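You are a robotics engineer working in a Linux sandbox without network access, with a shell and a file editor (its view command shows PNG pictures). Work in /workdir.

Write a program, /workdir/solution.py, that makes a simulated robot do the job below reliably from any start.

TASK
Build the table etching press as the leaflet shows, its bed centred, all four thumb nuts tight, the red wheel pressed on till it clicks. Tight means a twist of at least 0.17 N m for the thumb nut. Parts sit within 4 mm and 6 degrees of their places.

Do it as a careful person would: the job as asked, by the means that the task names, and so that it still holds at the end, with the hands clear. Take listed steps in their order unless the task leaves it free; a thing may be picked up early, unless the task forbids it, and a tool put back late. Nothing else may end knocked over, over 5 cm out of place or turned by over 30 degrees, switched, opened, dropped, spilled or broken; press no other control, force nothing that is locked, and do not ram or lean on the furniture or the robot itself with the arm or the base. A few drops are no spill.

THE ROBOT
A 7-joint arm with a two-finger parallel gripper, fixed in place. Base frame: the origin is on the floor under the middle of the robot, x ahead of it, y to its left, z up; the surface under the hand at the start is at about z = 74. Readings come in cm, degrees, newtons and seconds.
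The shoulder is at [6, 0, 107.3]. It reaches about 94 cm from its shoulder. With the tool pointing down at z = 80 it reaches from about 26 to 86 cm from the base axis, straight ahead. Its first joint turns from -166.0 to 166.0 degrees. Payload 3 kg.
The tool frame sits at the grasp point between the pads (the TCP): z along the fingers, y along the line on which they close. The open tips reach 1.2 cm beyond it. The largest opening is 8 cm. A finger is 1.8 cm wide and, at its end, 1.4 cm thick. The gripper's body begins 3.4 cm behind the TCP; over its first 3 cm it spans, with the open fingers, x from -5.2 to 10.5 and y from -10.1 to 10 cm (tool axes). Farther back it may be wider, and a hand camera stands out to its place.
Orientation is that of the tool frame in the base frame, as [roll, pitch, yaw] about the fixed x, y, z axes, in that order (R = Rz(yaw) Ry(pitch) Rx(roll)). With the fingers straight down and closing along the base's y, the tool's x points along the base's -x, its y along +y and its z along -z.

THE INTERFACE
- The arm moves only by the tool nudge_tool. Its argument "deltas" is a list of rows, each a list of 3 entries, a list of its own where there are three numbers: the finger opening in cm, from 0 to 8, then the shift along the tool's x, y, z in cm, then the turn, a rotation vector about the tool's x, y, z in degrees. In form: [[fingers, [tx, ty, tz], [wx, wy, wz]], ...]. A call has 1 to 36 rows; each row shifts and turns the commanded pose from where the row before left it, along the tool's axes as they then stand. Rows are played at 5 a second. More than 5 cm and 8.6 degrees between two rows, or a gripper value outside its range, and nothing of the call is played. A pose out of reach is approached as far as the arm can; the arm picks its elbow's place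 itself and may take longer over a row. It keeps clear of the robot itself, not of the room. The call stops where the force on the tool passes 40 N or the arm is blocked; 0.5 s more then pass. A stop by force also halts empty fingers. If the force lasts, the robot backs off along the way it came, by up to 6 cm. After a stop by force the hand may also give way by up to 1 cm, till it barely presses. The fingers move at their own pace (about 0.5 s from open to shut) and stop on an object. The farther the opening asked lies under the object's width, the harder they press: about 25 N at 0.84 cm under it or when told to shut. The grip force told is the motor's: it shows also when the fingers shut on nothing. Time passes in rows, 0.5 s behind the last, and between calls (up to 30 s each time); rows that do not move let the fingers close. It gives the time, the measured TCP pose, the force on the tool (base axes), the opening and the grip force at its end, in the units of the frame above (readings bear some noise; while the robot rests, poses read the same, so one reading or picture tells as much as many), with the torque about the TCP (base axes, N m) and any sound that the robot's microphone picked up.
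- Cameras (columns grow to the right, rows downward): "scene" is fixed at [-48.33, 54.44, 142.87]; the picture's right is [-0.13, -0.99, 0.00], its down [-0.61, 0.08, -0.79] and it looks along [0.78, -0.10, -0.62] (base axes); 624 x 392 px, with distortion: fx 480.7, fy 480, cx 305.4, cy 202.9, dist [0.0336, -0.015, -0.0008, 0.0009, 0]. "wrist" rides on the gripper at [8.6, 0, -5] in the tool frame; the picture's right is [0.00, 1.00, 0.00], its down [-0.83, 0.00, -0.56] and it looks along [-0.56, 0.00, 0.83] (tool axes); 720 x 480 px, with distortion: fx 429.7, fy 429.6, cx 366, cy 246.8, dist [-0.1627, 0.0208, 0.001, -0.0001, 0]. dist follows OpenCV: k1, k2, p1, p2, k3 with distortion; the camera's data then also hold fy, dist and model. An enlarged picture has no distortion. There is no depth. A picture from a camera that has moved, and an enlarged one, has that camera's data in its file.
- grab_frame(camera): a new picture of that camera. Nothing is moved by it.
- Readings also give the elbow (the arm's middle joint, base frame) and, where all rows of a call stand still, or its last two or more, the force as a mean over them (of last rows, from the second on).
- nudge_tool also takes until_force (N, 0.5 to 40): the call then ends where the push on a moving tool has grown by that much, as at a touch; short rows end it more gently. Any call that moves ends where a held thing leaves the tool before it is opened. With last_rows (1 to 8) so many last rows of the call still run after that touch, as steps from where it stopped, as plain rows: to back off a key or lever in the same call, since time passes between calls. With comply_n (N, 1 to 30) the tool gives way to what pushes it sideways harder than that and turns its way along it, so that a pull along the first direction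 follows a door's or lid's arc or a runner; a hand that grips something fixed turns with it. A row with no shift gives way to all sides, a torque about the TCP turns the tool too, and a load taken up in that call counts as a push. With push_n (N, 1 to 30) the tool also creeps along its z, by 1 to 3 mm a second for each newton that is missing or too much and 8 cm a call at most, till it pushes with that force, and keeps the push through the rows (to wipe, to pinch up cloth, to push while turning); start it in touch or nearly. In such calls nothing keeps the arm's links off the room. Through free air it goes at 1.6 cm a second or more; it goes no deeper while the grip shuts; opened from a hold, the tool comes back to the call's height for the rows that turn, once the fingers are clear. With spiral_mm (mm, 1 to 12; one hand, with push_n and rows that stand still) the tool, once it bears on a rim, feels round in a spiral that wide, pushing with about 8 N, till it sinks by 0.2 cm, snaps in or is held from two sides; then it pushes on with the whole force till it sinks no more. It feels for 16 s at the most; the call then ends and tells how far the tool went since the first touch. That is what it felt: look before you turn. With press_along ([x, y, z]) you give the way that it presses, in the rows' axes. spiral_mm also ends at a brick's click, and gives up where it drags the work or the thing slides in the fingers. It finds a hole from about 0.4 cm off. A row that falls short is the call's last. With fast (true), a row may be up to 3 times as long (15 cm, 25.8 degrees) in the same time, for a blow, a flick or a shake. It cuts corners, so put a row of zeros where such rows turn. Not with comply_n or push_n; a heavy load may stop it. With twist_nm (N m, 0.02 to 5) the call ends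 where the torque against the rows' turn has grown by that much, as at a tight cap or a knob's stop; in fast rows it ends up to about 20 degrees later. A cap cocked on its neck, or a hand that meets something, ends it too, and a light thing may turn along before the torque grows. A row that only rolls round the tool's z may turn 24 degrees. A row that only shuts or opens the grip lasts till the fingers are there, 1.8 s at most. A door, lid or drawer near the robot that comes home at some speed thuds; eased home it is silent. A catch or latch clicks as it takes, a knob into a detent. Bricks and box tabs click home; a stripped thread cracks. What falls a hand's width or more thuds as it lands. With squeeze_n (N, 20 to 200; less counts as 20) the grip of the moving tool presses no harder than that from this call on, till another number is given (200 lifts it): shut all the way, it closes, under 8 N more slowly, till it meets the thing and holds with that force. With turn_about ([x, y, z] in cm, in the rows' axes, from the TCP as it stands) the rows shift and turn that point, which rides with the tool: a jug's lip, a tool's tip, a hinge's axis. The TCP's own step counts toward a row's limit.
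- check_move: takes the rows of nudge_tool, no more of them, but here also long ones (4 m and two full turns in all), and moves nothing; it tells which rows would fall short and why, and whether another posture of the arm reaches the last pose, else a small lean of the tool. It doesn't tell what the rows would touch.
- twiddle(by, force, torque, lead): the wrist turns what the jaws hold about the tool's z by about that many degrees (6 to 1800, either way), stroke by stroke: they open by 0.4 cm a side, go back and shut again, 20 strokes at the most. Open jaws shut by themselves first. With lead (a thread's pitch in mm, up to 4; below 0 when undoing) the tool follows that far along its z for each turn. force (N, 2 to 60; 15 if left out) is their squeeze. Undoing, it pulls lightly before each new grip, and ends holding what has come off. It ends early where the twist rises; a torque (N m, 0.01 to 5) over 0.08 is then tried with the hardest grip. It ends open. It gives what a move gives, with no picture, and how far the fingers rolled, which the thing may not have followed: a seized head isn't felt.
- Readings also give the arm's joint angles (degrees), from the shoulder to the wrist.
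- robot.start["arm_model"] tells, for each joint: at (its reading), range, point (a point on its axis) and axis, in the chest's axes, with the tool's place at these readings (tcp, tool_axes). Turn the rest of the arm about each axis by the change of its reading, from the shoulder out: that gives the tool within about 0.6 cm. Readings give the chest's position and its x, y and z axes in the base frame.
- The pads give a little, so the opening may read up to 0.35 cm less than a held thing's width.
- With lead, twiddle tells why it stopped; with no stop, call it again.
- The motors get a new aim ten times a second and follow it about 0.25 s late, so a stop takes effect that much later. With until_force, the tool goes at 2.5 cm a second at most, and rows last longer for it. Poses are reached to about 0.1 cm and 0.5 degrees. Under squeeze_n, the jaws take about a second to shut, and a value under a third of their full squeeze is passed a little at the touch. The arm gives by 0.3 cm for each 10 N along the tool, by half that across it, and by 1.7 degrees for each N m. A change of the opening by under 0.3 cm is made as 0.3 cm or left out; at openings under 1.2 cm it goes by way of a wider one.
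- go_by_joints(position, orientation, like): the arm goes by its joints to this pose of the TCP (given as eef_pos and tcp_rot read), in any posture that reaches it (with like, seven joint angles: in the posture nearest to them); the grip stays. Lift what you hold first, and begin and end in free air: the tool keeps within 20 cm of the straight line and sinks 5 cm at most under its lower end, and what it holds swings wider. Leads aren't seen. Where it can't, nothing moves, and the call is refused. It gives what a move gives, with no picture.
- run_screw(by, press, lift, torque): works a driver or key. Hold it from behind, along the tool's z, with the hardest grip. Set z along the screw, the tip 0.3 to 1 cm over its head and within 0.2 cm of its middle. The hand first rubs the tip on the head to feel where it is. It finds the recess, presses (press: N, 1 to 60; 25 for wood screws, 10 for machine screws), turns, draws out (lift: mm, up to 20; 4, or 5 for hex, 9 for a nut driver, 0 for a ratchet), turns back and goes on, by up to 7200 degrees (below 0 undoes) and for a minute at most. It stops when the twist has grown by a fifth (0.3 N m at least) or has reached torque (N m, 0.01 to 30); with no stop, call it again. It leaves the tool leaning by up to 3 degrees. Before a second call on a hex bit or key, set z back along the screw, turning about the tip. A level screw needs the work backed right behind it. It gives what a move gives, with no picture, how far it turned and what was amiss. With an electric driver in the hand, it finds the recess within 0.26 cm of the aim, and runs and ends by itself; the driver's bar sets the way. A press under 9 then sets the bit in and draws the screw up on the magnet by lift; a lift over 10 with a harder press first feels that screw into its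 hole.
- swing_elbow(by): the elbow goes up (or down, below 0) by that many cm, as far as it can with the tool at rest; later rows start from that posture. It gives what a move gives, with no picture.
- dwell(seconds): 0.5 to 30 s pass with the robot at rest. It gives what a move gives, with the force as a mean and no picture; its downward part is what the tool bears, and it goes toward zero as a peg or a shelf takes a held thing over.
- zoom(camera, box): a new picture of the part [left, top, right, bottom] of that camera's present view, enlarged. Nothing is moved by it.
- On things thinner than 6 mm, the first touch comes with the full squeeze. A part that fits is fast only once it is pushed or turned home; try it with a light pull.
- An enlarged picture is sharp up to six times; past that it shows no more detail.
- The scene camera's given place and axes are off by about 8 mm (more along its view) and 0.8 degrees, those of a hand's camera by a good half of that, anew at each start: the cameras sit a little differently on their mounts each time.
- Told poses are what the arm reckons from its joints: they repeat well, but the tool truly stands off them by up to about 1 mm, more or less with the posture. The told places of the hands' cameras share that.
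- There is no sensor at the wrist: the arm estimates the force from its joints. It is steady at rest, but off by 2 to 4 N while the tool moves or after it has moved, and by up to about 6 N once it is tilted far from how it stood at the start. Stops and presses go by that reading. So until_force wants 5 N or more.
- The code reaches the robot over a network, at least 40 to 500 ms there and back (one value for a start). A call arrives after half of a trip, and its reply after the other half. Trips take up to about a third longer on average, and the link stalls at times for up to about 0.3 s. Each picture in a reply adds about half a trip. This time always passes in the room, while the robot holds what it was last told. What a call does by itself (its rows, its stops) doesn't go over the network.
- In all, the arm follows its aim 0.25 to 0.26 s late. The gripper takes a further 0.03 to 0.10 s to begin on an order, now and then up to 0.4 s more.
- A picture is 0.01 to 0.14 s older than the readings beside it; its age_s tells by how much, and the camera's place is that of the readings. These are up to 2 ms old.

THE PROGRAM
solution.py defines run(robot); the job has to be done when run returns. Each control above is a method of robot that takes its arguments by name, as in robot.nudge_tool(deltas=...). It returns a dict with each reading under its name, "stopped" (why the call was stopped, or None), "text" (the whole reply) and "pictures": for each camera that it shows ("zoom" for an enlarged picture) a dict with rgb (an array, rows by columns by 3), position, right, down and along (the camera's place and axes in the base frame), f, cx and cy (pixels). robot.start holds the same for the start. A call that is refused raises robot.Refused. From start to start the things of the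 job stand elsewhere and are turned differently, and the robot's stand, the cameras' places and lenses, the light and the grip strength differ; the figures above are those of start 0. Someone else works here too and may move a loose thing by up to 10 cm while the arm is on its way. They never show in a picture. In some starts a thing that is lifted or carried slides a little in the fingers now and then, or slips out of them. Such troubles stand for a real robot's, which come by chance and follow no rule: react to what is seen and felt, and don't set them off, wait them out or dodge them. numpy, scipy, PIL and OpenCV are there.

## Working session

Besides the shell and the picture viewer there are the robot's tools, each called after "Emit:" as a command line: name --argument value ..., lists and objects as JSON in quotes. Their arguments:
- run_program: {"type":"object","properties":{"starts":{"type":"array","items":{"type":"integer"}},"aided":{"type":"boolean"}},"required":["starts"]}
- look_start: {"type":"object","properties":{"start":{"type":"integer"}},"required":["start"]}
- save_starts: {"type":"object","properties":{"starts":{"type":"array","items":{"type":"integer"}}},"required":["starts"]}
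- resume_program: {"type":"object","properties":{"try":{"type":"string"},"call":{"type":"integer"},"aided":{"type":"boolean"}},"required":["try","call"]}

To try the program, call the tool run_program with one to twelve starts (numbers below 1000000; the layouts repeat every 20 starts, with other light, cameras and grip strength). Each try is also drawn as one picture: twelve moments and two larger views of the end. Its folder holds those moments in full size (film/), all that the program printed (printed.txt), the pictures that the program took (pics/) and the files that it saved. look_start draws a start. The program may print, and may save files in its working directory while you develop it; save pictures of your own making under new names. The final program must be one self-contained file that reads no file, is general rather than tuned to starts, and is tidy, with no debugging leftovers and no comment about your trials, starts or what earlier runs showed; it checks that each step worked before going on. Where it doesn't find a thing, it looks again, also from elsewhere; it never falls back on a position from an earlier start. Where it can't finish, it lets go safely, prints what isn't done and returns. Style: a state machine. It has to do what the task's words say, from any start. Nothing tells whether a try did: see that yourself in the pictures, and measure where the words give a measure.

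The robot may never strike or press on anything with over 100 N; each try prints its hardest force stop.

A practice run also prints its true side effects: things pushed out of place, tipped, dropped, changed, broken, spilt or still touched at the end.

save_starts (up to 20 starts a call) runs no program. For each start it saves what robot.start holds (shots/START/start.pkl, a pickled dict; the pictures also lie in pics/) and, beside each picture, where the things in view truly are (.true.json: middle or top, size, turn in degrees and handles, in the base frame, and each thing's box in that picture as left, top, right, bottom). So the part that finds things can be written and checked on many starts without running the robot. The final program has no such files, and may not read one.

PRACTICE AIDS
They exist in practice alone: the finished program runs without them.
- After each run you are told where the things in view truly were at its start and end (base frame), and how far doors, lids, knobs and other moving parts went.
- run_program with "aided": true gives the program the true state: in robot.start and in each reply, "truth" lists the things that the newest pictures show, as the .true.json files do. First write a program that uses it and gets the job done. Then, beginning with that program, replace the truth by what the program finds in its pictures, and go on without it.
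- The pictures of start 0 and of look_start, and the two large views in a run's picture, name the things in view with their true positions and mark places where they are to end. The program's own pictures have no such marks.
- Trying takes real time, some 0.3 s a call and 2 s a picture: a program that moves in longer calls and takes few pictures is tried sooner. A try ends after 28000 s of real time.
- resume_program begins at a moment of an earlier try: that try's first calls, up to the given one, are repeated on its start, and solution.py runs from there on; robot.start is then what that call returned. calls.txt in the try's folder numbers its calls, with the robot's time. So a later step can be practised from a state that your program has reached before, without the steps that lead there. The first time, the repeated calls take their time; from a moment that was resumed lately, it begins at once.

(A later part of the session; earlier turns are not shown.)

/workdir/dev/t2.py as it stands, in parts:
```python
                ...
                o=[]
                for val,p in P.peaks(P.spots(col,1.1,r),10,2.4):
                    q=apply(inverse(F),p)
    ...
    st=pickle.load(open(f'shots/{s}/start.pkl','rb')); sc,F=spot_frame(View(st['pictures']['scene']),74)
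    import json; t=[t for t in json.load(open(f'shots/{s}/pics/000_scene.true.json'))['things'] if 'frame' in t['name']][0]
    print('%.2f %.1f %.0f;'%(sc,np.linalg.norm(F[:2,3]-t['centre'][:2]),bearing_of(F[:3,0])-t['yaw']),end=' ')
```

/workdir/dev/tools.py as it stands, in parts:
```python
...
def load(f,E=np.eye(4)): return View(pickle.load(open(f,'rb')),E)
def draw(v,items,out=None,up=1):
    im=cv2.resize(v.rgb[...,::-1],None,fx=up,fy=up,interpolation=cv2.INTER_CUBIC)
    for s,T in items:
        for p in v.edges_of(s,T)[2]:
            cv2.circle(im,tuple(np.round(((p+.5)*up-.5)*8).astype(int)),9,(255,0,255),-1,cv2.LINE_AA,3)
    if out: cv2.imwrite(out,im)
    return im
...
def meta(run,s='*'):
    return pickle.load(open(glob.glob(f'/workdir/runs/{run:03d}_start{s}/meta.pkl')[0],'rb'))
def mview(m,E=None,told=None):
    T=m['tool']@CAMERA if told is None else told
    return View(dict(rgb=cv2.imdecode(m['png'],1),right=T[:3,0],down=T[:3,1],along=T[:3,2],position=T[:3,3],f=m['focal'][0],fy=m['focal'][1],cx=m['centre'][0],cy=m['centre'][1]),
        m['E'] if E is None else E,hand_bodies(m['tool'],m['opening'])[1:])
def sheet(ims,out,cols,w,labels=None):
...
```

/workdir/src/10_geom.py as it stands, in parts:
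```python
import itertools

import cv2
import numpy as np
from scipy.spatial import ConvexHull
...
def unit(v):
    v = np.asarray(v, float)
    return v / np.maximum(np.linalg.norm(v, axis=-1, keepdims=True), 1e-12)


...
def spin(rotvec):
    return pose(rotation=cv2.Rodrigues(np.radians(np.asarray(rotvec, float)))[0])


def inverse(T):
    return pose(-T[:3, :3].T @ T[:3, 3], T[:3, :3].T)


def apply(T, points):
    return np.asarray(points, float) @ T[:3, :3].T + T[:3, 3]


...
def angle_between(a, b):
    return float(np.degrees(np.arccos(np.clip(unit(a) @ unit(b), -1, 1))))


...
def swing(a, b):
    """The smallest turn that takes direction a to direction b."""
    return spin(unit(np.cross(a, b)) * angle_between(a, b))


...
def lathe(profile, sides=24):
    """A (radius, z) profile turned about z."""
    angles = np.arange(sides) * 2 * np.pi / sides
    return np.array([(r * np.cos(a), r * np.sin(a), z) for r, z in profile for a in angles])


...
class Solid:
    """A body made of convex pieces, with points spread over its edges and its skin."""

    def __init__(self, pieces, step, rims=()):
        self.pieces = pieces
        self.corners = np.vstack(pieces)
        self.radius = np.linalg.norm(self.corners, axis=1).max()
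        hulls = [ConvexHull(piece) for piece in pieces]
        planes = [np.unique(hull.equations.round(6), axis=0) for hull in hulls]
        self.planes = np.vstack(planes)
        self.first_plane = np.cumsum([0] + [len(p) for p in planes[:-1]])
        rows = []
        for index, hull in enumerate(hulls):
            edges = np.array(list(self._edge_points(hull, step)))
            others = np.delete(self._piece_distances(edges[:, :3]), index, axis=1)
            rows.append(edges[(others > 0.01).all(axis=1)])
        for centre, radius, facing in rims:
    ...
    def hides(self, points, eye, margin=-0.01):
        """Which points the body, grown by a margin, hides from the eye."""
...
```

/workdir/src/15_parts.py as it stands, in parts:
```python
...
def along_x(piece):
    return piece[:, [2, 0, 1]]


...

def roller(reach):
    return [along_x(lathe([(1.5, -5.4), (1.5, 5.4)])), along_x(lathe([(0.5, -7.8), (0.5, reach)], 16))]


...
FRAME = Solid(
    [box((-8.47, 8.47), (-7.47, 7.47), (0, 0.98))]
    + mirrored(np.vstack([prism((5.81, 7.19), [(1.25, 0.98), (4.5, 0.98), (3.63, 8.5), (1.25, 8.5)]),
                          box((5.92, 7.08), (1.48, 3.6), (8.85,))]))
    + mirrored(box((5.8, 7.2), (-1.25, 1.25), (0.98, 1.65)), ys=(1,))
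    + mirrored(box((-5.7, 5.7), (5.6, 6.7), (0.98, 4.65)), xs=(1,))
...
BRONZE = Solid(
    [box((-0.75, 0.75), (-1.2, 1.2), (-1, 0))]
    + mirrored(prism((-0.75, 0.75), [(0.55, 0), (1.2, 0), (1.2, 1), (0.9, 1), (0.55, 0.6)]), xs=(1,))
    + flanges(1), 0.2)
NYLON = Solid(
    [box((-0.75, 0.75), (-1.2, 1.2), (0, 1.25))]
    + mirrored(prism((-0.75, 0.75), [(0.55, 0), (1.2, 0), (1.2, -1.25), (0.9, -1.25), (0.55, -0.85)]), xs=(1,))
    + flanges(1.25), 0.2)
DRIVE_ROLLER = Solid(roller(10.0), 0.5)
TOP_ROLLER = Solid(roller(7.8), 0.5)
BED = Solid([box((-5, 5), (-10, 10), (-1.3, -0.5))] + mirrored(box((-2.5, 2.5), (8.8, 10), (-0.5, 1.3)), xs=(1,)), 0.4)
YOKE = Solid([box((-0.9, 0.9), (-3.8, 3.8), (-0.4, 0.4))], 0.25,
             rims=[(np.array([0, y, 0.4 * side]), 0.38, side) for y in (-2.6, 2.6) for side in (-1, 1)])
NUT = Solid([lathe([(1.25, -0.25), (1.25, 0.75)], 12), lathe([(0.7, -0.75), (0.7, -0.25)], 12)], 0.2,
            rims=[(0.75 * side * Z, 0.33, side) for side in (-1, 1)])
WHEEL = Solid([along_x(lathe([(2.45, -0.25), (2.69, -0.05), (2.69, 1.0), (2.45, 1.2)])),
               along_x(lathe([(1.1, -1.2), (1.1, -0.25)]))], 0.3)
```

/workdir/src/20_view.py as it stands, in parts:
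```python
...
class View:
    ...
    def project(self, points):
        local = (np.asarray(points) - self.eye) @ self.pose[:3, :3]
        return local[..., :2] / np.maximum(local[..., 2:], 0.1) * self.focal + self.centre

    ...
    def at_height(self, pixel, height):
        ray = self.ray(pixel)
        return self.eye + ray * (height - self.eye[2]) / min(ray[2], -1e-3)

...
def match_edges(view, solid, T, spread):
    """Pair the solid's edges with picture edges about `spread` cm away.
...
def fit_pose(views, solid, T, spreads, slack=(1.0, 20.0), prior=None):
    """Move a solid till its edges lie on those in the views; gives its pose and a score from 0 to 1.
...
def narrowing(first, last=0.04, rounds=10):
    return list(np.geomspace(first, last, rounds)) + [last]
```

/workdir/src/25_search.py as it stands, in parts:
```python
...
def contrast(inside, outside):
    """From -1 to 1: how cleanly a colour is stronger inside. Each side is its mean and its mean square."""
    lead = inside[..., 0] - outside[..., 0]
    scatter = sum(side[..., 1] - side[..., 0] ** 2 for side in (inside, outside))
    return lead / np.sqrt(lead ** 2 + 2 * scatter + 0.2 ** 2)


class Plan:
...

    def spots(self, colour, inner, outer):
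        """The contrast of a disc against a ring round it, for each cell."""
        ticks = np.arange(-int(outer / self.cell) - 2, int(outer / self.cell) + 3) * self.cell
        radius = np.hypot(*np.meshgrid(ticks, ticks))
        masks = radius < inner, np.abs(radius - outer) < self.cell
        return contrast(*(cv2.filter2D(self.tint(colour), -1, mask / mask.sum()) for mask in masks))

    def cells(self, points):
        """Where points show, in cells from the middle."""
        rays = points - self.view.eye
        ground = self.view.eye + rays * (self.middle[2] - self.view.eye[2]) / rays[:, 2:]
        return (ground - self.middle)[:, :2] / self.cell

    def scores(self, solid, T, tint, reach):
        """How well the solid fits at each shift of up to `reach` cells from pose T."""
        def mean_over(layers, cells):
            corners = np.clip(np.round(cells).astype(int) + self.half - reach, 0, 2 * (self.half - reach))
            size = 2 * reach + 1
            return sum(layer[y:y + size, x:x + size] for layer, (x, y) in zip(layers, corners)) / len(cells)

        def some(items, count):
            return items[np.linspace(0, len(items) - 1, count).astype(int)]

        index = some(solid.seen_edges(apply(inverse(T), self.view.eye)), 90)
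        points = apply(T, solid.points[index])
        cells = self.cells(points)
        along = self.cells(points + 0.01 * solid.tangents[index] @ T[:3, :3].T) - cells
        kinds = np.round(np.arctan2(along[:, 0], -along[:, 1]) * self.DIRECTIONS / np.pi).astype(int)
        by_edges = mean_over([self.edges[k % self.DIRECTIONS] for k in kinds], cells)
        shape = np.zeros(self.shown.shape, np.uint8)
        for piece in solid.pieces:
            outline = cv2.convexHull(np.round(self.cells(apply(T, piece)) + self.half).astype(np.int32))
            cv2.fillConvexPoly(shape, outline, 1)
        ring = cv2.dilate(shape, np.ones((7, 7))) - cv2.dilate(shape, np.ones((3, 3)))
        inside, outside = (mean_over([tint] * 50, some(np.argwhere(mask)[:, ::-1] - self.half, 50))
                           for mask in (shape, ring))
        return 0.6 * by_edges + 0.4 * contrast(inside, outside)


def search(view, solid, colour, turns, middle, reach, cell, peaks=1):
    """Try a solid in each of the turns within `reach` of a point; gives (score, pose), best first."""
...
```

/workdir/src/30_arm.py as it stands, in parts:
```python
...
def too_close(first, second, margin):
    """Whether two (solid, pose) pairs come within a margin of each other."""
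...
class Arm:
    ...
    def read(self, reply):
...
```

```bash
cd /workdir && python3 - <<'EOF'
p='src/25_search.py'; s=open(p).read()
i=s.index('    def spots('); j=s.index('    def cells(')
s=s[:i]+'''    def spots(self, colour, radius):
        """For each cell, how far its colour stands over most of a ring round it."""
        layer = colour(self.rgb).astype(np.float32)
        fine, rough = (cv2.GaussianBlur(layer, (0, 0), blur / self.cell) for blur in (0.3, 0.6))
        steps = np.round(lathe([(radius / self.cell, 0)], 12)[:, :2]).astype(int)
        return rough - np.sort([np.roll(fine, step, (0, 1)) for step in steps], axis=0)[-3]

'''+s[j:]
open(p,'w').write(s)
p='dev/t2.py'; s=open(p).read()
s=s.replace('col,1.1,r','col,r').replace("json.load(open(f'shots/{s}/pics/000_scene.true.json'))['things'] if 'frame' in t['name']][0]","json.load(open(f'shots/{s}/pics/000_scene.true.json'))['things'] if 'board' in t['name']][0]").replace("F[:2,3]-t","apply(F,(0,-2,0))[:2]-t")
open(p,'w').write(s)
EOF
python3 dev/t2.py
```

```text
2 bronze 0.82*0.4 0.81*0.0 0.43 0.38 0.33 0.12 0.12
2 nylon 1.83*0.3 1.39 1.33 1.31 1.29 1.27*0.4 1.20 1.12
2 thumb 0.70*0.2 0.63 0.49*0.5 0.44*0.2 0.30 0.25 0.22*0.7 0.21
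4 bronze 0.69*0.4 0.55*0.2 0.20 0.17 0.16 0.16 0.14 0.14 0.13
4 nylon 1.30 1.20*0.8 0.93 0.85 0.83 0.80 0.78*0.6
4 thumb 1.11*0.2 1.10*0.3 0.88*0.2 0.84*0.1 0.50 0.30 0.29 0.22
0 bronze 0.84*0.3 0.71*0.4 0.29 0.23 0.18 0.17 0.17 0.14
0 nylon 1.79 1.52*0.2 1.46*1.0 1.11 1.04 1.01 0.96 0.76
0 thumb 1.25*0.2 1.15*0.1 1.00*0.3 0.89*0.4
3 bronze 0.80*0.7 0.48 0.39*0.9 0.14
3 nylon 1.27 1.23 1.06 0.95 0.94 0.83 0.74
3 thumb 1.21*0.2 0.92*0.2 0.86*0.3 0.76*0.0 0.45 0.29 0.29
6 bronze 0.83*0.2 0.82*0.1 0.25 0.13
6 nylon 1.77 1.54*0.3 1.37 1.30 1.10
6 thumb 1.11*0.4 1.05*0.1 1.03*0.1 0.87*0.2
7 bronze 0.83*0.3 0.76*0.1 0.23 0.22 0.20 0.17
7 nylon 1.85*0.1 1.62 1.35 1.32 1.26 0.84
7 thumb 1.17*0.7 0.68*0.2 0.62 0.60*0.7 0.49*0.4 0.47
9 bronze 0.77*0.4 0.74*0.3 0.30 0.15 0.15 0.12 0.11
9 nylon 1.57 1.47*0.5 1.45 1.15 1.13*0.4 1.05 0.99 0.93
9 thumb 1.28*0.3 1.16*0.3 1.00*0.1 0.96*0.4 0.49 0.37 0.30
12 bronze 0.79*0.5 0.76*0.3 0.32 0.29 0.18
12 nylon 1.72*0.3 1.52 1.30 1.01*0.8 0.96
12 thumb 1.09*0.3 1.07*0.8 0.94*0.2 0.88*0.6 0.84 0.56 0.42
14 bronze 0.76*0.4 0.65*0.2 0.50 0.40 0.27 0.23
14 nylon 1.85 1.67*0.7 1.66 1.48 1.39 1.33 1.23 1.20 0.99*0.4 0.97
14 thumb 1.06*0.8 1.00*0.1 0.93*0.3 0.91*0.5 0.38 0.36 0.32 0.30 0.26 0.23
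18 bronze 0.84*0.2 0.78*0.1 0.55 0.20 0.18 0.15
18 nylon 1.77 1.33*0.4 0.93 0.91 0.81
18 thumb 1.05*0.3 0.95*0.3 0.81*0.6 0.68*0.3 0.33
0.78 1.0 7; 0.74 1.0 3; 0.77 0.3 -1; 0.75 0.9 -1; Traceback (most recent call last):
  File "/workdir/dev/t2.py", line 19, in <module>
    import json; t=[t for t in json.load(open(f'shots/{s}/pics/000_scene.true.json'))['things'] if 'board' in t['name']][0]
                   ~~~~~~~~~~~~~~~~~~~~~~~~~~~~~~~~~~~~~~~~~~~~~~~~~~~~~~~~~~~~~~~~~~~~~~~~~~~~~~~~~~~~~~~~~~~~~~~~~~~~~^^^
IndexError: list index out of range
```

```bash
cd /workdir && cat > dev/t3.py <<'EOF'
exec(open('/workdir/dev/tools.py').read())
import time
FE=pickle.load(open('dev/FE.pkl','rb'))
def lying(rests,tilt):
    leans=[np.eye(4)]+[spin(tilt*a) for a in lathe([(1,0)],6)]
    return [lean@spin(Z*yaw)@rest for rest,span in rests for yaw in range(0,span,15) for lean in leans]
BT=lying([(np.eye(4),180),(spin(X*180),180),(spin(Y*90),360),(spin(X*90),360)],22)
NT=[spin(Z*yaw)@spin(X*t) for t in range(0,181,18) for yaw in np.linspace(0,360,1+int(18*np.sin(np.radians(t))),endpoint=False)]
K={'bronze':(BRONZE,brassy,BT),'nylon':(NYLON,white,BT),'thumb':(NUT,gleaming,NT)}
def evidence(v,solid,T):
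    w=match_edges(v,solid,T,0.05)[3]
    return w.mean(),(w-0.3).sum()
ims=[];lab=[]
for s in map(int,sys.argv[1:]):
    run,F,E=FE[s]; A=meta(run,s)
    for m in A:
        k=m['name'].split()[0]
        if k not in K: continue
        solid,col,turns=K[k]; v=mview(m,E); t=time.time()
        p=m['target'].copy(); p[2]=F[2,3]+0.6
        p=v.at_height(v.project(m['target']),p[2])
        found=search(v,solid,col,turns,p,1.2,0.1); t1=time.time()-t
        fits=[]
        for sc,T in found[:14]:
            T,_=fit_pose([v],solid,T,narrowing(0.25,0.05,8),(1.0,30))
            fits.append((evidence(v,solid,T),sc,T))
        fits.sort(key=lambda f:-f[0][1]); e,sc,T=fits[0]
        alt=[f for f in fits if angle_between(f[2][:3,2],T[:3,2])>12]
        tilt=angle_between(T[:3,2],Z)
        print(s,k,'tilt %3.0f/%3d'%(tilt,m['truth']['tilt']),(T[:3,3]-m['target']).round(2),'%.2f %.0f search %.2f/%.2f'%(e[0],e[1],sc,found[0][0]),'alt %.2f %.0f tilt %.0f'%(*alt[0][0],angle_between(alt[0][2][:3,2],Z)) if alt else '','%.1f %.1fs'%(t1,time.time()-t), '<<<' if abs(tilt-m['truth']['tilt'])>6 else '')
        ims.append(draw(v,[(solid,T)])[:,120:600]);lab.append(f'{s} {k} {tilt:.0f}/{m["truth"]["tilt"]}')
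pickle.dump((ims,lab),open('my/t3.pkl','wb'))
EOF
python3 dev/t3.py 4 6 7 9 12 18
```

```text
4 bronze tilt   0/  0 [-0.03  0.03 -0.22] 0.87 134 search 0.68/0.68 alt 0.78 93 tilt 180 0.5 0.8s 
4 nylon tilt 171/ 20 [0.01 0.15 0.62] 0.53 67 search 0.58/0.77 alt 0.64 64 tilt 85 0.6 0.8s <<<
4 bronze tilt   0/  0 [ 0.04  0.09 -0.21] 0.87 131 search 0.75/0.75 alt 0.81 93 tilt 179 0.5 0.8s 
4 nylon tilt 180/180 [-0.04  0.03  0.02] 0.69 98 search 0.72/0.72 alt 0.66 76 tilt 0 0.5 0.8s 
4 thumb tilt   0/  0 [-0.04  0.06  0.16] 0.91 51 search 0.72/0.82 alt 0.85 36 tilt 20 0.1 0.2s 
4 thumb tilt   1/  0 [-0.05  0.    0.17] 0.90 51 search 0.75/0.79 alt 0.74 37 tilt 38 0.1 0.2s 
4 thumb tilt   1/  0 [0.02 0.06 0.1 ] 0.82 43 search 0.68/0.79 alt 0.79 33 tilt 21 0.1 0.2s 
4 thumb tilt   1/  0 [ 0.03 -0.01  0.14] 0.85 46 search 0.67/0.82 alt 0.81 35 tilt 20 0.1 0.2s 
6 bronze tilt   0/  0 [-0.    0.2  -0.22] 0.89 140 search 0.71/0.71 alt 0.76 134 tilt 12 0.5 0.7s 
6 nylon tilt  89/ 90 [-0.1   0.02  0.06] 0.78 109 search 0.61/0.81 alt 0.61 70 tilt 91 0.5 0.8s 
6 bronze tilt   0/  0 [-0.04  0.13 -0.21] 0.86 136 search 0.78/0.78 alt 0.78 96 tilt 180 0.5 0.7s 
6 nylon tilt   0/  0 [-0.02  0.12 -0.03] 0.84 117 search 0.76/0.76 alt 0.64 89 tilt 180 0.5 0.8s 
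6 thumb tilt   0/  0 [0.02 0.05 0.19] 0.92 52 search 0.73/0.85 alt 0.76 39 tilt 41 0.1 0.2s 
6 thumb tilt  19/ 17 [0.11 0.03 0.1 ] 0.90 42 search 0.68/0.83 alt 0.88 39 tilt 24 0.1 0.2s 
6 thumb tilt   0/  0 [-0.01  0.04  0.13] 0.90 50 search 0.69/0.82 alt 0.84 37 tilt 21 0.1 0.2s 
6 thumb tilt   1/  0 [-0.08  0.06  0.18] 0.90 50 search 0.75/0.78 alt 0.83 36 tilt 21 0.1 0.2s 
7 bronze tilt   0/  0 [-0.01  0.15 -0.07] 0.86 131 search 0.60/0.63 alt 0.66 50 tilt 13 0.5 0.7s 
7 nylon tilt   0/  0 [-0.03  0.1   0.08] 0.82 102 search 0.78/0.78 alt 0.65 86 tilt 180 0.6 0.8s 
7 bronze tilt   0/  0 [-0.    0.11 -0.09] 0.85 110 search 0.65/0.65 alt 0.68 65 tilt 107 0.5 0.7s 
7 nylon tilt 175/ 20 [0.12 0.08 0.84] 0.55 74 search 0.61/0.68 alt 0.71 72 tilt 94 0.5 0.8s <<<
7 thumb tilt   1/  0 [0.1  0.05 0.19] 0.92 52 search 0.82/0.85 alt 0.79 41 tilt 39 0.1 0.2s 
7 thumb tilt  15/ 16 [ 0.04 -0.    0.16] 0.90 49 search 0.69/0.72 alt 0.66 30 tilt 51 0.1 0.2s 
7 thumb tilt  45/ 44 [0.02 0.03 0.16] 0.83 50 search 0.58/0.61 alt 0.52 23 tilt 135 0.1 0.2s 
7 thumb tilt  90/ 90 [0.06 0.02 0.09] 0.86 50 search 0.51/0.64 alt 0.53 21 tilt 88 0.1 0.3s 
9 nylon tilt   0/  0 [0.03 0.02 0.11] 0.80 87 search 0.67/0.70 alt 0.62 68 tilt 91 0.5 0.8s 
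9 bronze tilt   0/  0 [ 0.08  0.13 -0.22] 0.85 117 search 0.74/0.74 alt 0.80 84 tilt 179 0.5 0.8s 
9 bronze tilt   0/  0 [-0.02  0.12 -0.15] 0.80 110 search 0.72/0.72 alt 0.73 74 tilt 180 0.5 0.7s 
9 nylon tilt  20/ 20 [0.   0.02 0.07] 0.67 84 search 0.63/0.63 alt 0.51 56 tilt 160 0.5 0.8s 
9 thumb tilt  90/ 90 [0.05 0.07 0.14] 0.82 45 search 0.55/0.56 alt 0.60 26 tilt 107 0.1 0.3s 
9 thumb tilt   1/  0 [0.13 0.01 0.2 ] 0.85 43 search 0.70/0.82 alt 0.84 36 tilt 19 0.1 0.2s 
9 thumb tilt   1/  0 [0.01 0.02 0.26] 0.87 48 search 0.70/0.82 alt 0.84 37 tilt 18 0.1 0.2s 
9 thumb tilt   1/  0 [0.01 0.06 0.24] 0.87 48 search 0.77/0.82 alt 0.85 36 tilt 19 0.1 0.2s 
12 bronze tilt   0/  0 [ 0.14  0.1  -0.22] 0.79 115 search 0.60/0.64 alt 0.47 36 tilt 157 0.5 0.7s 
12 bronze tilt   1/  0 [ 0.05  0.13 -0.19] 0.79 109 search 0.75/0.75 alt 0.76 79 tilt 179 0.5 0.8s 
12 nylon tilt   1/  0 [0.07 0.07 0.07] 0.79 101 search 0.77/0.77 alt 0.62 79 tilt 179 0.5 0.8s 
12 nylon tilt   0/  0 [0.09 0.03 0.05] 0.78 99 search 0.81/0.81 alt 0.63 84 tilt 180 0.5 0.8s 
12 thumb tilt  90/ 90 [0.04 0.01 0.15] 0.80 46 search 0.56/0.58 alt 0.57 23 tilt 108 0.1 0.2s 
12 thumb tilt   1/  0 [0.07 0.01 0.14] 0.84 45 search 0.73/0.85 alt 0.83 34 tilt 21 0.1 0.2s 
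12 thumb tilt  20/  0 [ 0.51  0.07 -0.38] 0.81 34 search 0.70/0.83 alt 0.74 31 tilt 8 0.1 0.2s <<<
12 thumb tilt  14/ 15 [ 0.02 -0.04  0.11] 0.86 47 search 0.63/0.72 alt 0.63 28 tilt 47 0.1 0.2s 
18 nylon tilt  90/ 90 [-0.05  0.09  0.02] 0.74 79 search 0.60/0.75 alt 0.56 45 tilt 92 0.5 0.8s 
18 bronze tilt   0/  0 [ 0.03  0.19 -0.18] 0.85 128 search 0.76/0.76 alt 0.80 93 tilt 179 0.5 0.8s 
18 bronze tilt   0/  0 [-0.01  0.11 -0.23] 0.85 122 search 0.78/0.78 alt 0.78 81 tilt 179 0.5 0.8s 
18 nylon tilt   1/  0 [0.01 0.09 0.14] 0.78 98 search 0.52/0.81 alt 0.65 85 tilt 179 0.6 0.8s 
18 thumb tilt   1/  0 [ 0.06 -0.02  0.1 ] 0.83 44 search 0.67/0.81 alt 0.80 34 tilt 20 0.1 0.2s 
18 thumb tilt   1/  0 [0.02 0.04 0.17] 0.86 47 search 0.70/0.76 alt 0.81 33 tilt 20 0.1 0.3s 
18 thumb tilt   0/  0 [-0.02  0.04  0.12] 0.89 49 search 0.73/0.79 alt 0.84 37 tilt 20 0.1 0.3s 
18 thumb tilt   1/  0 [ 0.02 -0.02  0.2 ] 0.89 50 search 0.73/0.81 alt 0.74 36 tilt 38 0.1 0.2s 
```

```bash
cd /workdir && python3 - <<'EOF'
exec(open('/workdir/dev/tools.py').read())
ims,lab=pickle.load(open('my/t3.pkl','rb'))
sel=[1,19,38,27,0,9]
cv2.imwrite('my/a.jpg',np.vstack([np.hstack([ims[i] for i in sel[k:k+3]]) for k in (0,3)]))
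EOF
```

```text
(no output)
```

View /workdir/my/a.jpg

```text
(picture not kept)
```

```bash
cd /workdir
python3 - <<'EOF'
p='/workdir/src/25_search.py'; s=open(p).read()
i=s.index('    def spots('); j=s.index('    def cells(')
s=s[:i]+s[j:]
open(p,'w').write(s)
EOF
cat > src/40_kinds.py <<'EOF'
# ---------------------------------------------------------------------------
# The kinds of parts: how each may lie, how it is gripped and where it goes
# ---------------------------------------------------------------------------

def turns_about(axis, count):
    return [spin(axis * 360 * k / count) for k in range(count)]


def lying(ups, step, lean=0):
    """Turns that bring each (direction, yaw range) up, with leaning copies if asked."""
    leans = [np.eye(4)] + [spin(lean * axis) for axis in lathe([(1, 0)], 6) if lean]
    return [tilt @ spin(Z * yaw) @ swing(up, Z) for up, span in ups for yaw in range(0, span, step) for tilt in leans]


@dataclass(eq=False)
class Kind:
    name: str
    solid: Solid
    colour: Callable
    ups: list
    yaw_step: int
    heights: tuple


BEARING_UPS = [(Z, 180), (-Z, 180), (X, 360), (Y, 360)]
KINDS = [
    Kind("bronze bearing", BRONZE, brassy, BEARING_UPS, 15, (0.6,)),
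    Kind("dark roller", DRIVE_ROLLER, dark, [(Z, 360)], 5, (1.4,)),
    Kind("bed", BED, brown, [(Z, 180)], 4, (2.0,)),
    Kind("bright roller", TOP_ROLLER, white, [(Z, 180)], 5, (1.4,)),
    Kind("nylon bearing", NYLON, white, BEARING_UPS, 15, (0.8,)),
    Kind("yoke", YOKE, dark, [(Z, 180), (X, 180)], 6, (0.8,)),
    Kind("thumb nut", NUT, gleaming, [(Z, 30), (-Z, 30), (spin(Z * 15)[:3, 0], 360)], 15, (0.5,)),
    Kind("wheel", WHEEL, red, [(Z, 360), (X, 1), (-X, 1)], 15, (2.0,)),
]


EOF
python3 - <<'EOF'
p='/workdir/src/10_geom.py'; s=open(p).read()
s=s.replace('import itertools\n','import itertools\nfrom dataclasses import dataclass\nfrom typing import Callable\n')
s=s.replace('''    return spin(unit(np.cross(a, b)) * angle_between(a, b))''','''    axis = np.cross(a, b)
    if np.linalg.norm(axis) < 1e-9:
        axis = np.cross(a, np.eye(3)[np.abs(a).argmin()])
    return spin(unit(axis) * angle_between(a, b))''')
open(p,'w').write(s)
EOF
cat > dev/t4.py <<'EOF'
exec(open('/workdir/dev/tools.py').read())
import time
FE=pickle.load(open('dev/FE.pkl','rb'))
for s in map(int,sys.argv[1:]):
    run,F,E=FE[s]; A=meta(run,s); truth=A[0]['truth']
    V={m['name']:mview(m,E) for m in A if m['name'][:4]=='surv'}
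    for k in KINDS:
        t=time.time(); found=[]
        turns=lying(k.ups,k.yaw_step if k.solid.radius>3 else 30)
        for n,xs in (('survey0',(-40,-24)),('survey1',(-8,8)),('survey2',(24,40))):
            for x in xs:
                for y in (-14,4):
                    found+=search(V[n],k.solid,k.colour,turns,apply(F,(x,y,k.heights[0])),10,0.2 if k.solid.radius<5 else .3,2)
        found.sort(key=lambda f:-f[0]); keep=[]
        for sc,T in found:
            if all(np.linalg.norm((T-U)[:3,3])>min(k.solid.radius*1.3,4) for _,U in keep): keep.append((sc,T))
            if len(keep)==8: break
        o=[]
        for sc,T in keep:
            c=[(np.linalg.norm((t_['centre']-apply(T,(k.solid.corners.min(0)+k.solid.corners.max(0))/2))[:2]),t_['name']) for t_ in truth]; d,nm=min(c)
            o.append('%.2f%s'%(sc,('*' if k.name.split()[0] in nm else '('+nm[:3]+')') if d<1.5 else ''))
        print(s,k.name,' '.join(o),'%.1fs'%(time.time()-t))
EOF
(python3 dev/t4.py 0 2 3 4 6 > my/o1.txt &  python3 dev/t4.py 7 9 12 14 18 > my/o2.txt; wait); cat my/o1.txt my/o2.txt | sort -k2,2 -s
```

```text
0 bed 0.67* 0.51 0.51 0.51 0.46 0.46 0.44 0.43 1.0s
2 bed 0.73* 0.53 0.52 0.51 0.47 0.44 0.43 0.43 0.9s
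3 bed 0.74* 0.51 0.48 0.45 0.44 0.43 0.42 0.41 1.0s
4 bed 0.76* 0.49 0.49 0.44 0.43 0.41 0.41 0.41 1.0s
6 bed 0.76* 0.51 0.49 0.47 0.46 0.44 0.44 0.44 1.0s
7 bed 0.76* 0.49 0.48 0.46 0.46 0.45 0.45 0.45 1.0s
9 bed 0.77* 0.58 0.52 0.48 0.47 0.46 0.45 0.45 0.9s
12 bed 0.74* 0.52 0.52 0.48 0.45 0.44 0.44 0.44 1.0s
14 bed 0.76* 0.51 0.50 0.50 0.50 0.49 0.45 0.45 1.0s
18 bed 0.76* 0.55 0.49 0.45 0.45 0.44 0.43 0.41 1.0s
0 bright roller 0.65* 0.55 0.54 0.50 0.50(dar) 0.49 0.49 0.48 0.7s
2 bright roller 0.73* 0.58 0.55 0.55 0.53 0.53 0.49 0.47 0.7s
3 bright roller 0.70* 0.51 0.50 0.50 0.47 0.47 0.47 0.46 0.7s
4 bright roller 0.68* 0.55 0.53 0.53 0.52 0.48 0.48 0.48 0.7s
6 bright roller 0.66* 0.58 0.53 0.53 0.53 0.51 0.50 0.47 0.7s
7 bright roller 0.76* 0.55 0.52 0.51 0.49 0.49 0.48 0.47 0.7s
9 bright roller 0.62* 0.55 0.53 0.52 0.52 0.48 0.48 0.46 0.7s
12 bright roller 0.72* 0.56 0.54 0.50 0.49 0.48 0.48 0.48 0.7s
14 bright roller 0.75* 0.55 0.53 0.48 0.47 0.46 0.44 0.44 0.7s
18 bright roller 0.67* 0.54 0.52 0.52 0.52 0.52 0.51 0.46 0.7s
0 bronze bearing 0.67* 0.67* 0.66(thu) 0.63(thu) 0.61(thu) 0.60(thu) 0.49(nyl) 0.46 0.9s
2 bronze bearing 0.70* 0.67* 0.60(thu) 0.58(thu) 0.58(thu) 0.56(nyl) 0.54 0.50 0.9s
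3 bronze bearing 0.70(thu) 0.65(thu) 0.65* 0.64* 0.59(thu) 0.58(thu) 0.47 0.43 0.9s
4 bronze bearing 0.63* 0.62(thu) 0.62(thu) 0.61* 0.57(thu) 0.51(thu) 0.45 0.45 0.9s
6 bronze bearing 0.68(thu) 0.67(thu) 0.66* 0.66(thu) 0.66* 0.63(thu) 0.50 0.47 0.9s
7 bronze bearing 0.72* 0.66* 0.65(thu) 0.59(thu) 0.56(thu) 0.52 0.50 0.49 0.9s
9 bronze bearing 0.74* 0.64(thu) 0.64* 0.63(thu) 0.59(thu) 0.55(thu) 0.47 0.46 0.9s
12 bronze bearing 0.73* 0.64(thu) 0.62(thu) 0.61(thu) 0.60* 0.57(thu) 0.52 0.51 0.9s
14 bronze bearing 0.68(thu) 0.64(thu) 0.63(thu) 0.63* 0.62(thu) 0.61* 0.56(nyl) 0.54 0.9s
18 bronze bearing 0.76* 0.65(thu) 0.64(thu) 0.63* 0.59(thu) 0.56(thu) 0.48 0.47 0.9s
0 dark roller 0.64* 0.58 0.56 0.56 0.56 0.56 0.54 0.52 1.3s
2 dark roller 0.59 0.58 0.56* 0.56 0.54 0.54 0.54 0.52 1.3s
3 dark roller 0.62 0.59* 0.57 0.55 0.54 0.51 0.51 0.51 1.3s
4 dark roller 0.64* 0.60 0.58 0.57 0.56 0.55 0.54 0.53 1.3s
6 dark roller 0.59 0.59 0.59 0.57* 0.57 0.56 0.54 0.53 1.3s
7 dark roller 0.62 0.60 0.59 0.59 0.56 0.55 0.55 0.54 1.3s
9 dark roller 0.60* 0.58 0.58 0.56 0.55 0.54 0.53 0.52 1.3s
12 dark roller 0.61* 0.59 0.58 0.54 0.53 0.52 0.51 0.51 1.3s
14 dark roller 0.59 0.58 0.56 0.54 0.53 0.52* 0.52 0.50 1.3s
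18 dark roller 0.62* 0.60 0.59 0.56 0.55 0.55 0.54 0.52 1.3s
0 nylon bearing 0.72* 0.55 0.53* 0.50(bla) 0.47 0.47 0.47 0.47 0.9s
2 nylon bearing 0.71* 0.66* 0.59 0.56 0.56 0.54 0.50 0.45 0.9s
3 nylon bearing 0.67* 0.65* 0.62 0.58 0.54 0.53 0.53 0.52 0.9s
4 nylon bearing 0.73* 0.63* 0.56 0.48 0.47 0.47 0.47(bla) 0.45 0.9s
6 nylon bearing 0.76* 0.58* 0.54 0.49 0.48 0.47 0.47 0.46 0.9s
7 nylon bearing 0.72* 0.61* 0.56 0.54 0.52 0.51 0.48 0.47 0.9s
9 nylon bearing 0.70* 0.68* 0.53 0.50 0.49 0.48 0.47 0.47 0.9s
12 nylon bearing 0.72* 0.61* 0.54 0.52 0.51 0.50 0.49 0.49 0.9s
14 nylon bearing 0.75* 0.66* 0.57 0.55 0.54 0.54 0.50 0.48 0.9s
18 nylon bearing 0.70* 0.57* 0.56 0.55 0.53 0.51(bla) 0.49 0.49 0.9s
0 thumb nut 0.88* 0.86* 0.83* 0.79* 0.74(bro) 0.64(nyl) 0.62 0.62(bro) 0.4s
2 thumb nut 0.77* 0.76* 0.73* 0.68* 0.67 0.67(bro) 0.65(nyl) 0.65(bro) 0.4s
3 thumb nut 0.91* 0.82* 0.80* 0.80* 0.65(nyl) 0.64(bro) 0.62(nyl) 0.59 0.4s
4 thumb nut 0.85* 0.84* 0.83* 0.66(nyl) 0.65(bro) 0.63* 0.61(bro) 0.59 0.4s
6 thumb nut 0.87* 0.86* 0.85* 0.81* 0.68(bro) 0.64(bro) 0.62 0.61(nyl) 0.4s
7 thumb nut 0.87* 0.69(bro) 0.67(nyl) 0.67(nyl) 0.66* 0.65 0.64(bro) 0.64 0.4s
9 thumb nut 0.88* 0.87* 0.85* 0.70(nyl) 0.69(bro) 0.66* 0.66(bro) 0.66(nyl) 0.4s
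12 thumb nut 0.88* 0.81* 0.76* 0.72(bro) 0.71(nyl) 0.69* 0.67 0.66(nyl) 0.4s
14 thumb nut 0.83* 0.82* 0.80* 0.80* 0.69 0.67(nyl) 0.67(bro) 0.65(bro) 0.4s
18 thumb nut 0.87* 0.85* 0.78* 0.73(bro) 0.69 0.67(bro) 0.67(nyl) 0.66(nyl) 0.4s
0 wheel 0.70* 0.35(bla) 0.34 0.34 0.33 0.33 0.33 0.32 0.5s
2 wheel 0.65* 0.33 0.33 0.33 0.33 0.32 0.32 0.31 0.5s
3 wheel 0.83* 0.48 0.36 0.35 0.35 0.35(bla) 0.34(bla) 0.33 0.5s
4 wheel 0.69* 0.34 0.34(bla) 0.34 0.33 0.33 0.32 0.31 0.5s
6 wheel 0.69* 0.34 0.33 0.32 0.31 0.31 0.31(bla) 0.31 0.5s
7 wheel 0.69* 0.46 0.42 0.36 0.33 0.32 0.32 0.32 0.5s
9 wheel 0.68* 0.35 0.34 0.33 0.32 0.31 0.31 0.31 0.5s
12 wheel 0.66* 0.31 0.31 0.31(bla) 0.30 0.30 0.30 0.30 0.5s
14 wheel 0.67* 0.37 0.34 0.33 0.32 0.32 0.32 0.31 0.5s
18 wheel 0.69* 0.34 0.34 0.33(bla) 0.33 0.32 0.32 0.32 0.5s
0 yoke 0.74(dar) 0.71 0.71 0.71 0.69 0.68 0.66 0.65 1.3s
2 yoke 0.73 0.73 0.73 0.71(dar) 0.71 0.67 0.65 0.64 1.3s
3 yoke 0.73 0.73 0.73 0.69(dar) 0.69 0.68 0.66 0.63 1.3s
4 yoke 0.72 0.72(dar) 0.71 0.71 0.70 0.70 0.69 0.68 1.3s
6 yoke 0.73 0.73 0.72(dar) 0.72 0.71 0.69 0.61 0.61 1.3s
7 yoke 0.74 0.73 0.73 0.71(dar) 0.71 0.67 0.63 0.63 1.3s
9 yoke 0.77 0.74 0.73(dar) 0.72 0.71 0.70 0.67 0.66 1.3s
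12 yoke 0.77 0.74 0.71 0.71 0.70 0.69 0.68 0.66 1.3s
14 yoke 0.73 0.73 0.73 0.72 0.70 0.64 0.63 0.62 1.3s
18 yoke 0.75 0.73 0.73(dar) 0.72 0.69 0.66 0.65 0.65 1.3s
```

```bash
cd /workdir && cat > dev/t2.py <<'EOF'
exec(open('/workdir/dev/tools.py').read())
FE=pickle.load(open('dev/FE.pkl','rb'))
ims=[];lab=[]
for s in (0,2,3,7,14,18):
    run,F,E=FE[s]; n=0
    for m in meta(run,s):
        if m['name'] in('survey0','survey1') :
            v=mview(m,E); c=v.project(apply(F,(-21.5,0,1))).astype(int)
            ims.append(cv2.resize(v.rgb[max(c[1]-90,0):c[1]+90,max(c[0]-135,0):c[0]+135,::-1],None,fx=2,fy=2));lab.append(f"{s} {m['name']}")
        if 'yoke' in m['name'] and n==0 or 'dark' in m['name']:
            n+='yoke' in m['name']; ims.append(mview(m,E).rgb[...,::-1]);lab.append(s)
sheet(ims,'my/a.jpg',4,400,lab)
EOF
python3 dev/t2.py
```

```text
(no output)
```

View /workdir/my/a.jpg

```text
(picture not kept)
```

```bash
cd /workdir && python3 - <<'EOF'
p='src/10_geom.py'; s=open(p).read()
s=s.replace('''    """A body made of convex pieces, with points spread over its edges and its skin."""

    def __init__(self, pieces, step, rims=()):
        self.pieces = pieces
''','''    """A body made of convex pieces, with points spread over its edges and its skin.

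    `rims` are the mouths of its holes; `tinted` are the pieces whose colour tells it apart.
    """

    def __init__(self, pieces, step, rims=(), tinted=None):
        self.pieces, self.tinted = pieces, tinted or pieces
''')
open(p,'w').write(s)
p='src/15_parts.py'; s=open(p).read()
s=s.replace('''def roller(reach):
    return [along_x(lathe([(1.5, -5.4), (1.5, 5.4)])), along_x(lathe([(0.5, -7.8), (0.5, reach)], 16))]
''','''def rod(radius, start, end):
    return along_x(lathe([(radius, start), (radius, end)]))
''')
s=s.replace('Solid(roller(10.0), 0.5)','Solid([rod(1.5, -5.4, 5.4), rod(0.5, -7.8, 10)], 0.5, tinted=[rod(0.4, -7.7, -5.9), rod(0.4, 5.9, 9.9)])')
s=s.replace('Solid(roller(7.8), 0.5)','Solid([rod(1.5, -5.4, 5.4), rod(0.5, -7.8, 7.8)], 0.5)')
s=s.replace('''for y in (-2.6, 2.6) for side in (-1, 1)])''','''for y in (-2.6, 2.6) for side in (-1, 1)],
             tinted=[lathe([(0.25, 0.4)]) + y * Y for y in (-2.6, 2.6)])''')
s=s.replace('''along_x(lathe([(1.1, -1.2), (1.1, -0.25)]))]''','rod(1.1, -1.2, -0.25)]')
open(p,'w').write(s)
p='src/25_search.py'; s=open(p).read()
s=s.replace('for piece in solid.pieces:','for piece in solid.tinted:')
open(p,'w').write(s)
p='src/40_kinds.py'; s=open(p).read()
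s=s.replace('DRIVE_ROLLER, dark','DRIVE_ROLLER, white').replace("6, (0.8,)","6, (1.3,)")
open(p,'w').write(s)
p='dev/t4.py'; s=open(p).read()
s=s.replace("for _,U in keep): keep","for _,U in keep) and not too_close((k.solid,T),(FRAME,F),0) and not FRAME.hides(apply(inverse(F),T[None,:3,3]),apply(inverse(F),V['survey1'].eye)).any(): keep")
s=s.replace("    for k in KINDS:","    for k in KINDS[1::4]:").replace("if d<1.5 else ''","if d<1.5 else '[%.0f,%.0f,%.0f]'%(*apply(inverse(F),T[:3,3])[:2],T[2,2])").replace('len(keep)==8','len(keep)==6')
open(p,'w').write(s)
EOF
(python3 dev/t4.py 0 2 3 4 6 > my/o1.txt &  python3 dev/t4.py 7 9 12 14 18 > my/o2.txt; wait); cat my/o1.txt my/o2.txt | sort -k2,2 -s
```

```text
0 dark roller 0.69* 0.57(bri) 0.52[37,12,1] 0.51[-15,0,1] 0.49[-17,8,1] 0.49[47,2,1] 1.2s
2 dark roller 0.72* 0.59[37,12,1] 0.58(bri) 0.56[-31,9,1] 0.50[-17,9,1] 0.50[-46,7,1] 1.2s
3 dark roller 0.71* 0.62(bri) 0.61[37,11,1] 0.54[46,2,1] 0.52[22,-15,1] 0.50[-17,-5,1] 1.2s
4 dark roller 0.68* 0.59(bri) 0.56[37,12,1] 0.51[46,2,1] 0.51[-15,0,1] 0.51[22,-14,1] 1.2s
6 dark roller 0.73* 0.57(bri) 0.54[37,12,1] 0.50[22,-14,1] 0.48[46,2,1] 0.48[-16,9,1] 1.2s
7 dark roller 0.74* 0.62[37,12,1] 0.60(bri) 0.50[22,-14,1] 0.50[46,2,1] 0.49(bro) 1.2s
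9 dark roller 0.67* 0.58[37,12,1] 0.57(bri) 0.55[24,-14,1] 0.54[46,2,1] 0.48(bri) 1.2s
12 dark roller 0.68* 0.65(bri) 0.55[37,10,1] 0.52[-20,-16,1] 0.49[24,-14,1] 0.48[8,17,1] 1.2s
14 dark roller 0.72* 0.60[37,12,1] 0.55(bri) 0.50[-17,9,1] 0.49[-31,9,1] 0.49(bri) 1.2s
18 dark roller 0.67* 0.62(bri) 0.58[37,12,1] 0.55[8,17,1] 0.54[47,2,1] 0.52[-24,-15,1] 1.2s
0 yoke 0.75* 0.72[-22,0,0] 0.69[-20,-15,0] 0.69[-16,-15,0] 0.64[-21,-6,1] 0.64[39,12,0] 1.2s
2 yoke 0.69(bri) 0.66* 0.65[15,-7,0] 0.65[15,-2,0] 0.63[-40,8,0] 0.62(dar) 1.2s
3 yoke 0.75* 0.71[-22,-0,0] 0.70* 0.69[-32,-3,0] 0.68[15,-1,0] 0.67[15,-7,0] 1.2s
4 yoke 0.72* 0.71[-22,-0,0] 0.68[-27,-15,0] 0.62[-21,-5,0] 0.62[15,-7,0] 0.61[15,-2,0] 1.2s
6 yoke 0.68* 0.67[-22,0,0] 0.64[40,8,0] 0.64[15,-2,0] 0.64[15,-7,0] 0.63(dar) 1.2s
7 yoke 0.69(bri) 0.65[15,-2,0] 0.65[15,-7,0] 0.65* 0.63[39,10,0] 0.63[-40,8,0] 1.2s
9 yoke 0.68(bri) 0.64* 0.63[-22,7,1] 0.62[15,-1,0] 0.62[15,-7,0] 0.61[39,12,0] 1.2s
12 yoke 0.67(bri) 0.66[-28,-16,0] 0.66[-23,-15,0] 0.66* 0.66[15,-7,0] 0.65[15,-3,0] 1.1s
14 yoke 0.66[14,-2,0] 0.66(bri) 0.66[-48,10,0] 0.65[14,-10,0] 0.65* 0.63[39,12,0] 1.2s
18 yoke 0.72[-22,-0,0] 0.71* 0.67[-25,-15,0] 0.67[-16,-15,0] 0.66[-21,-6,1] 0.66[28,-15,0] 1.2s
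```

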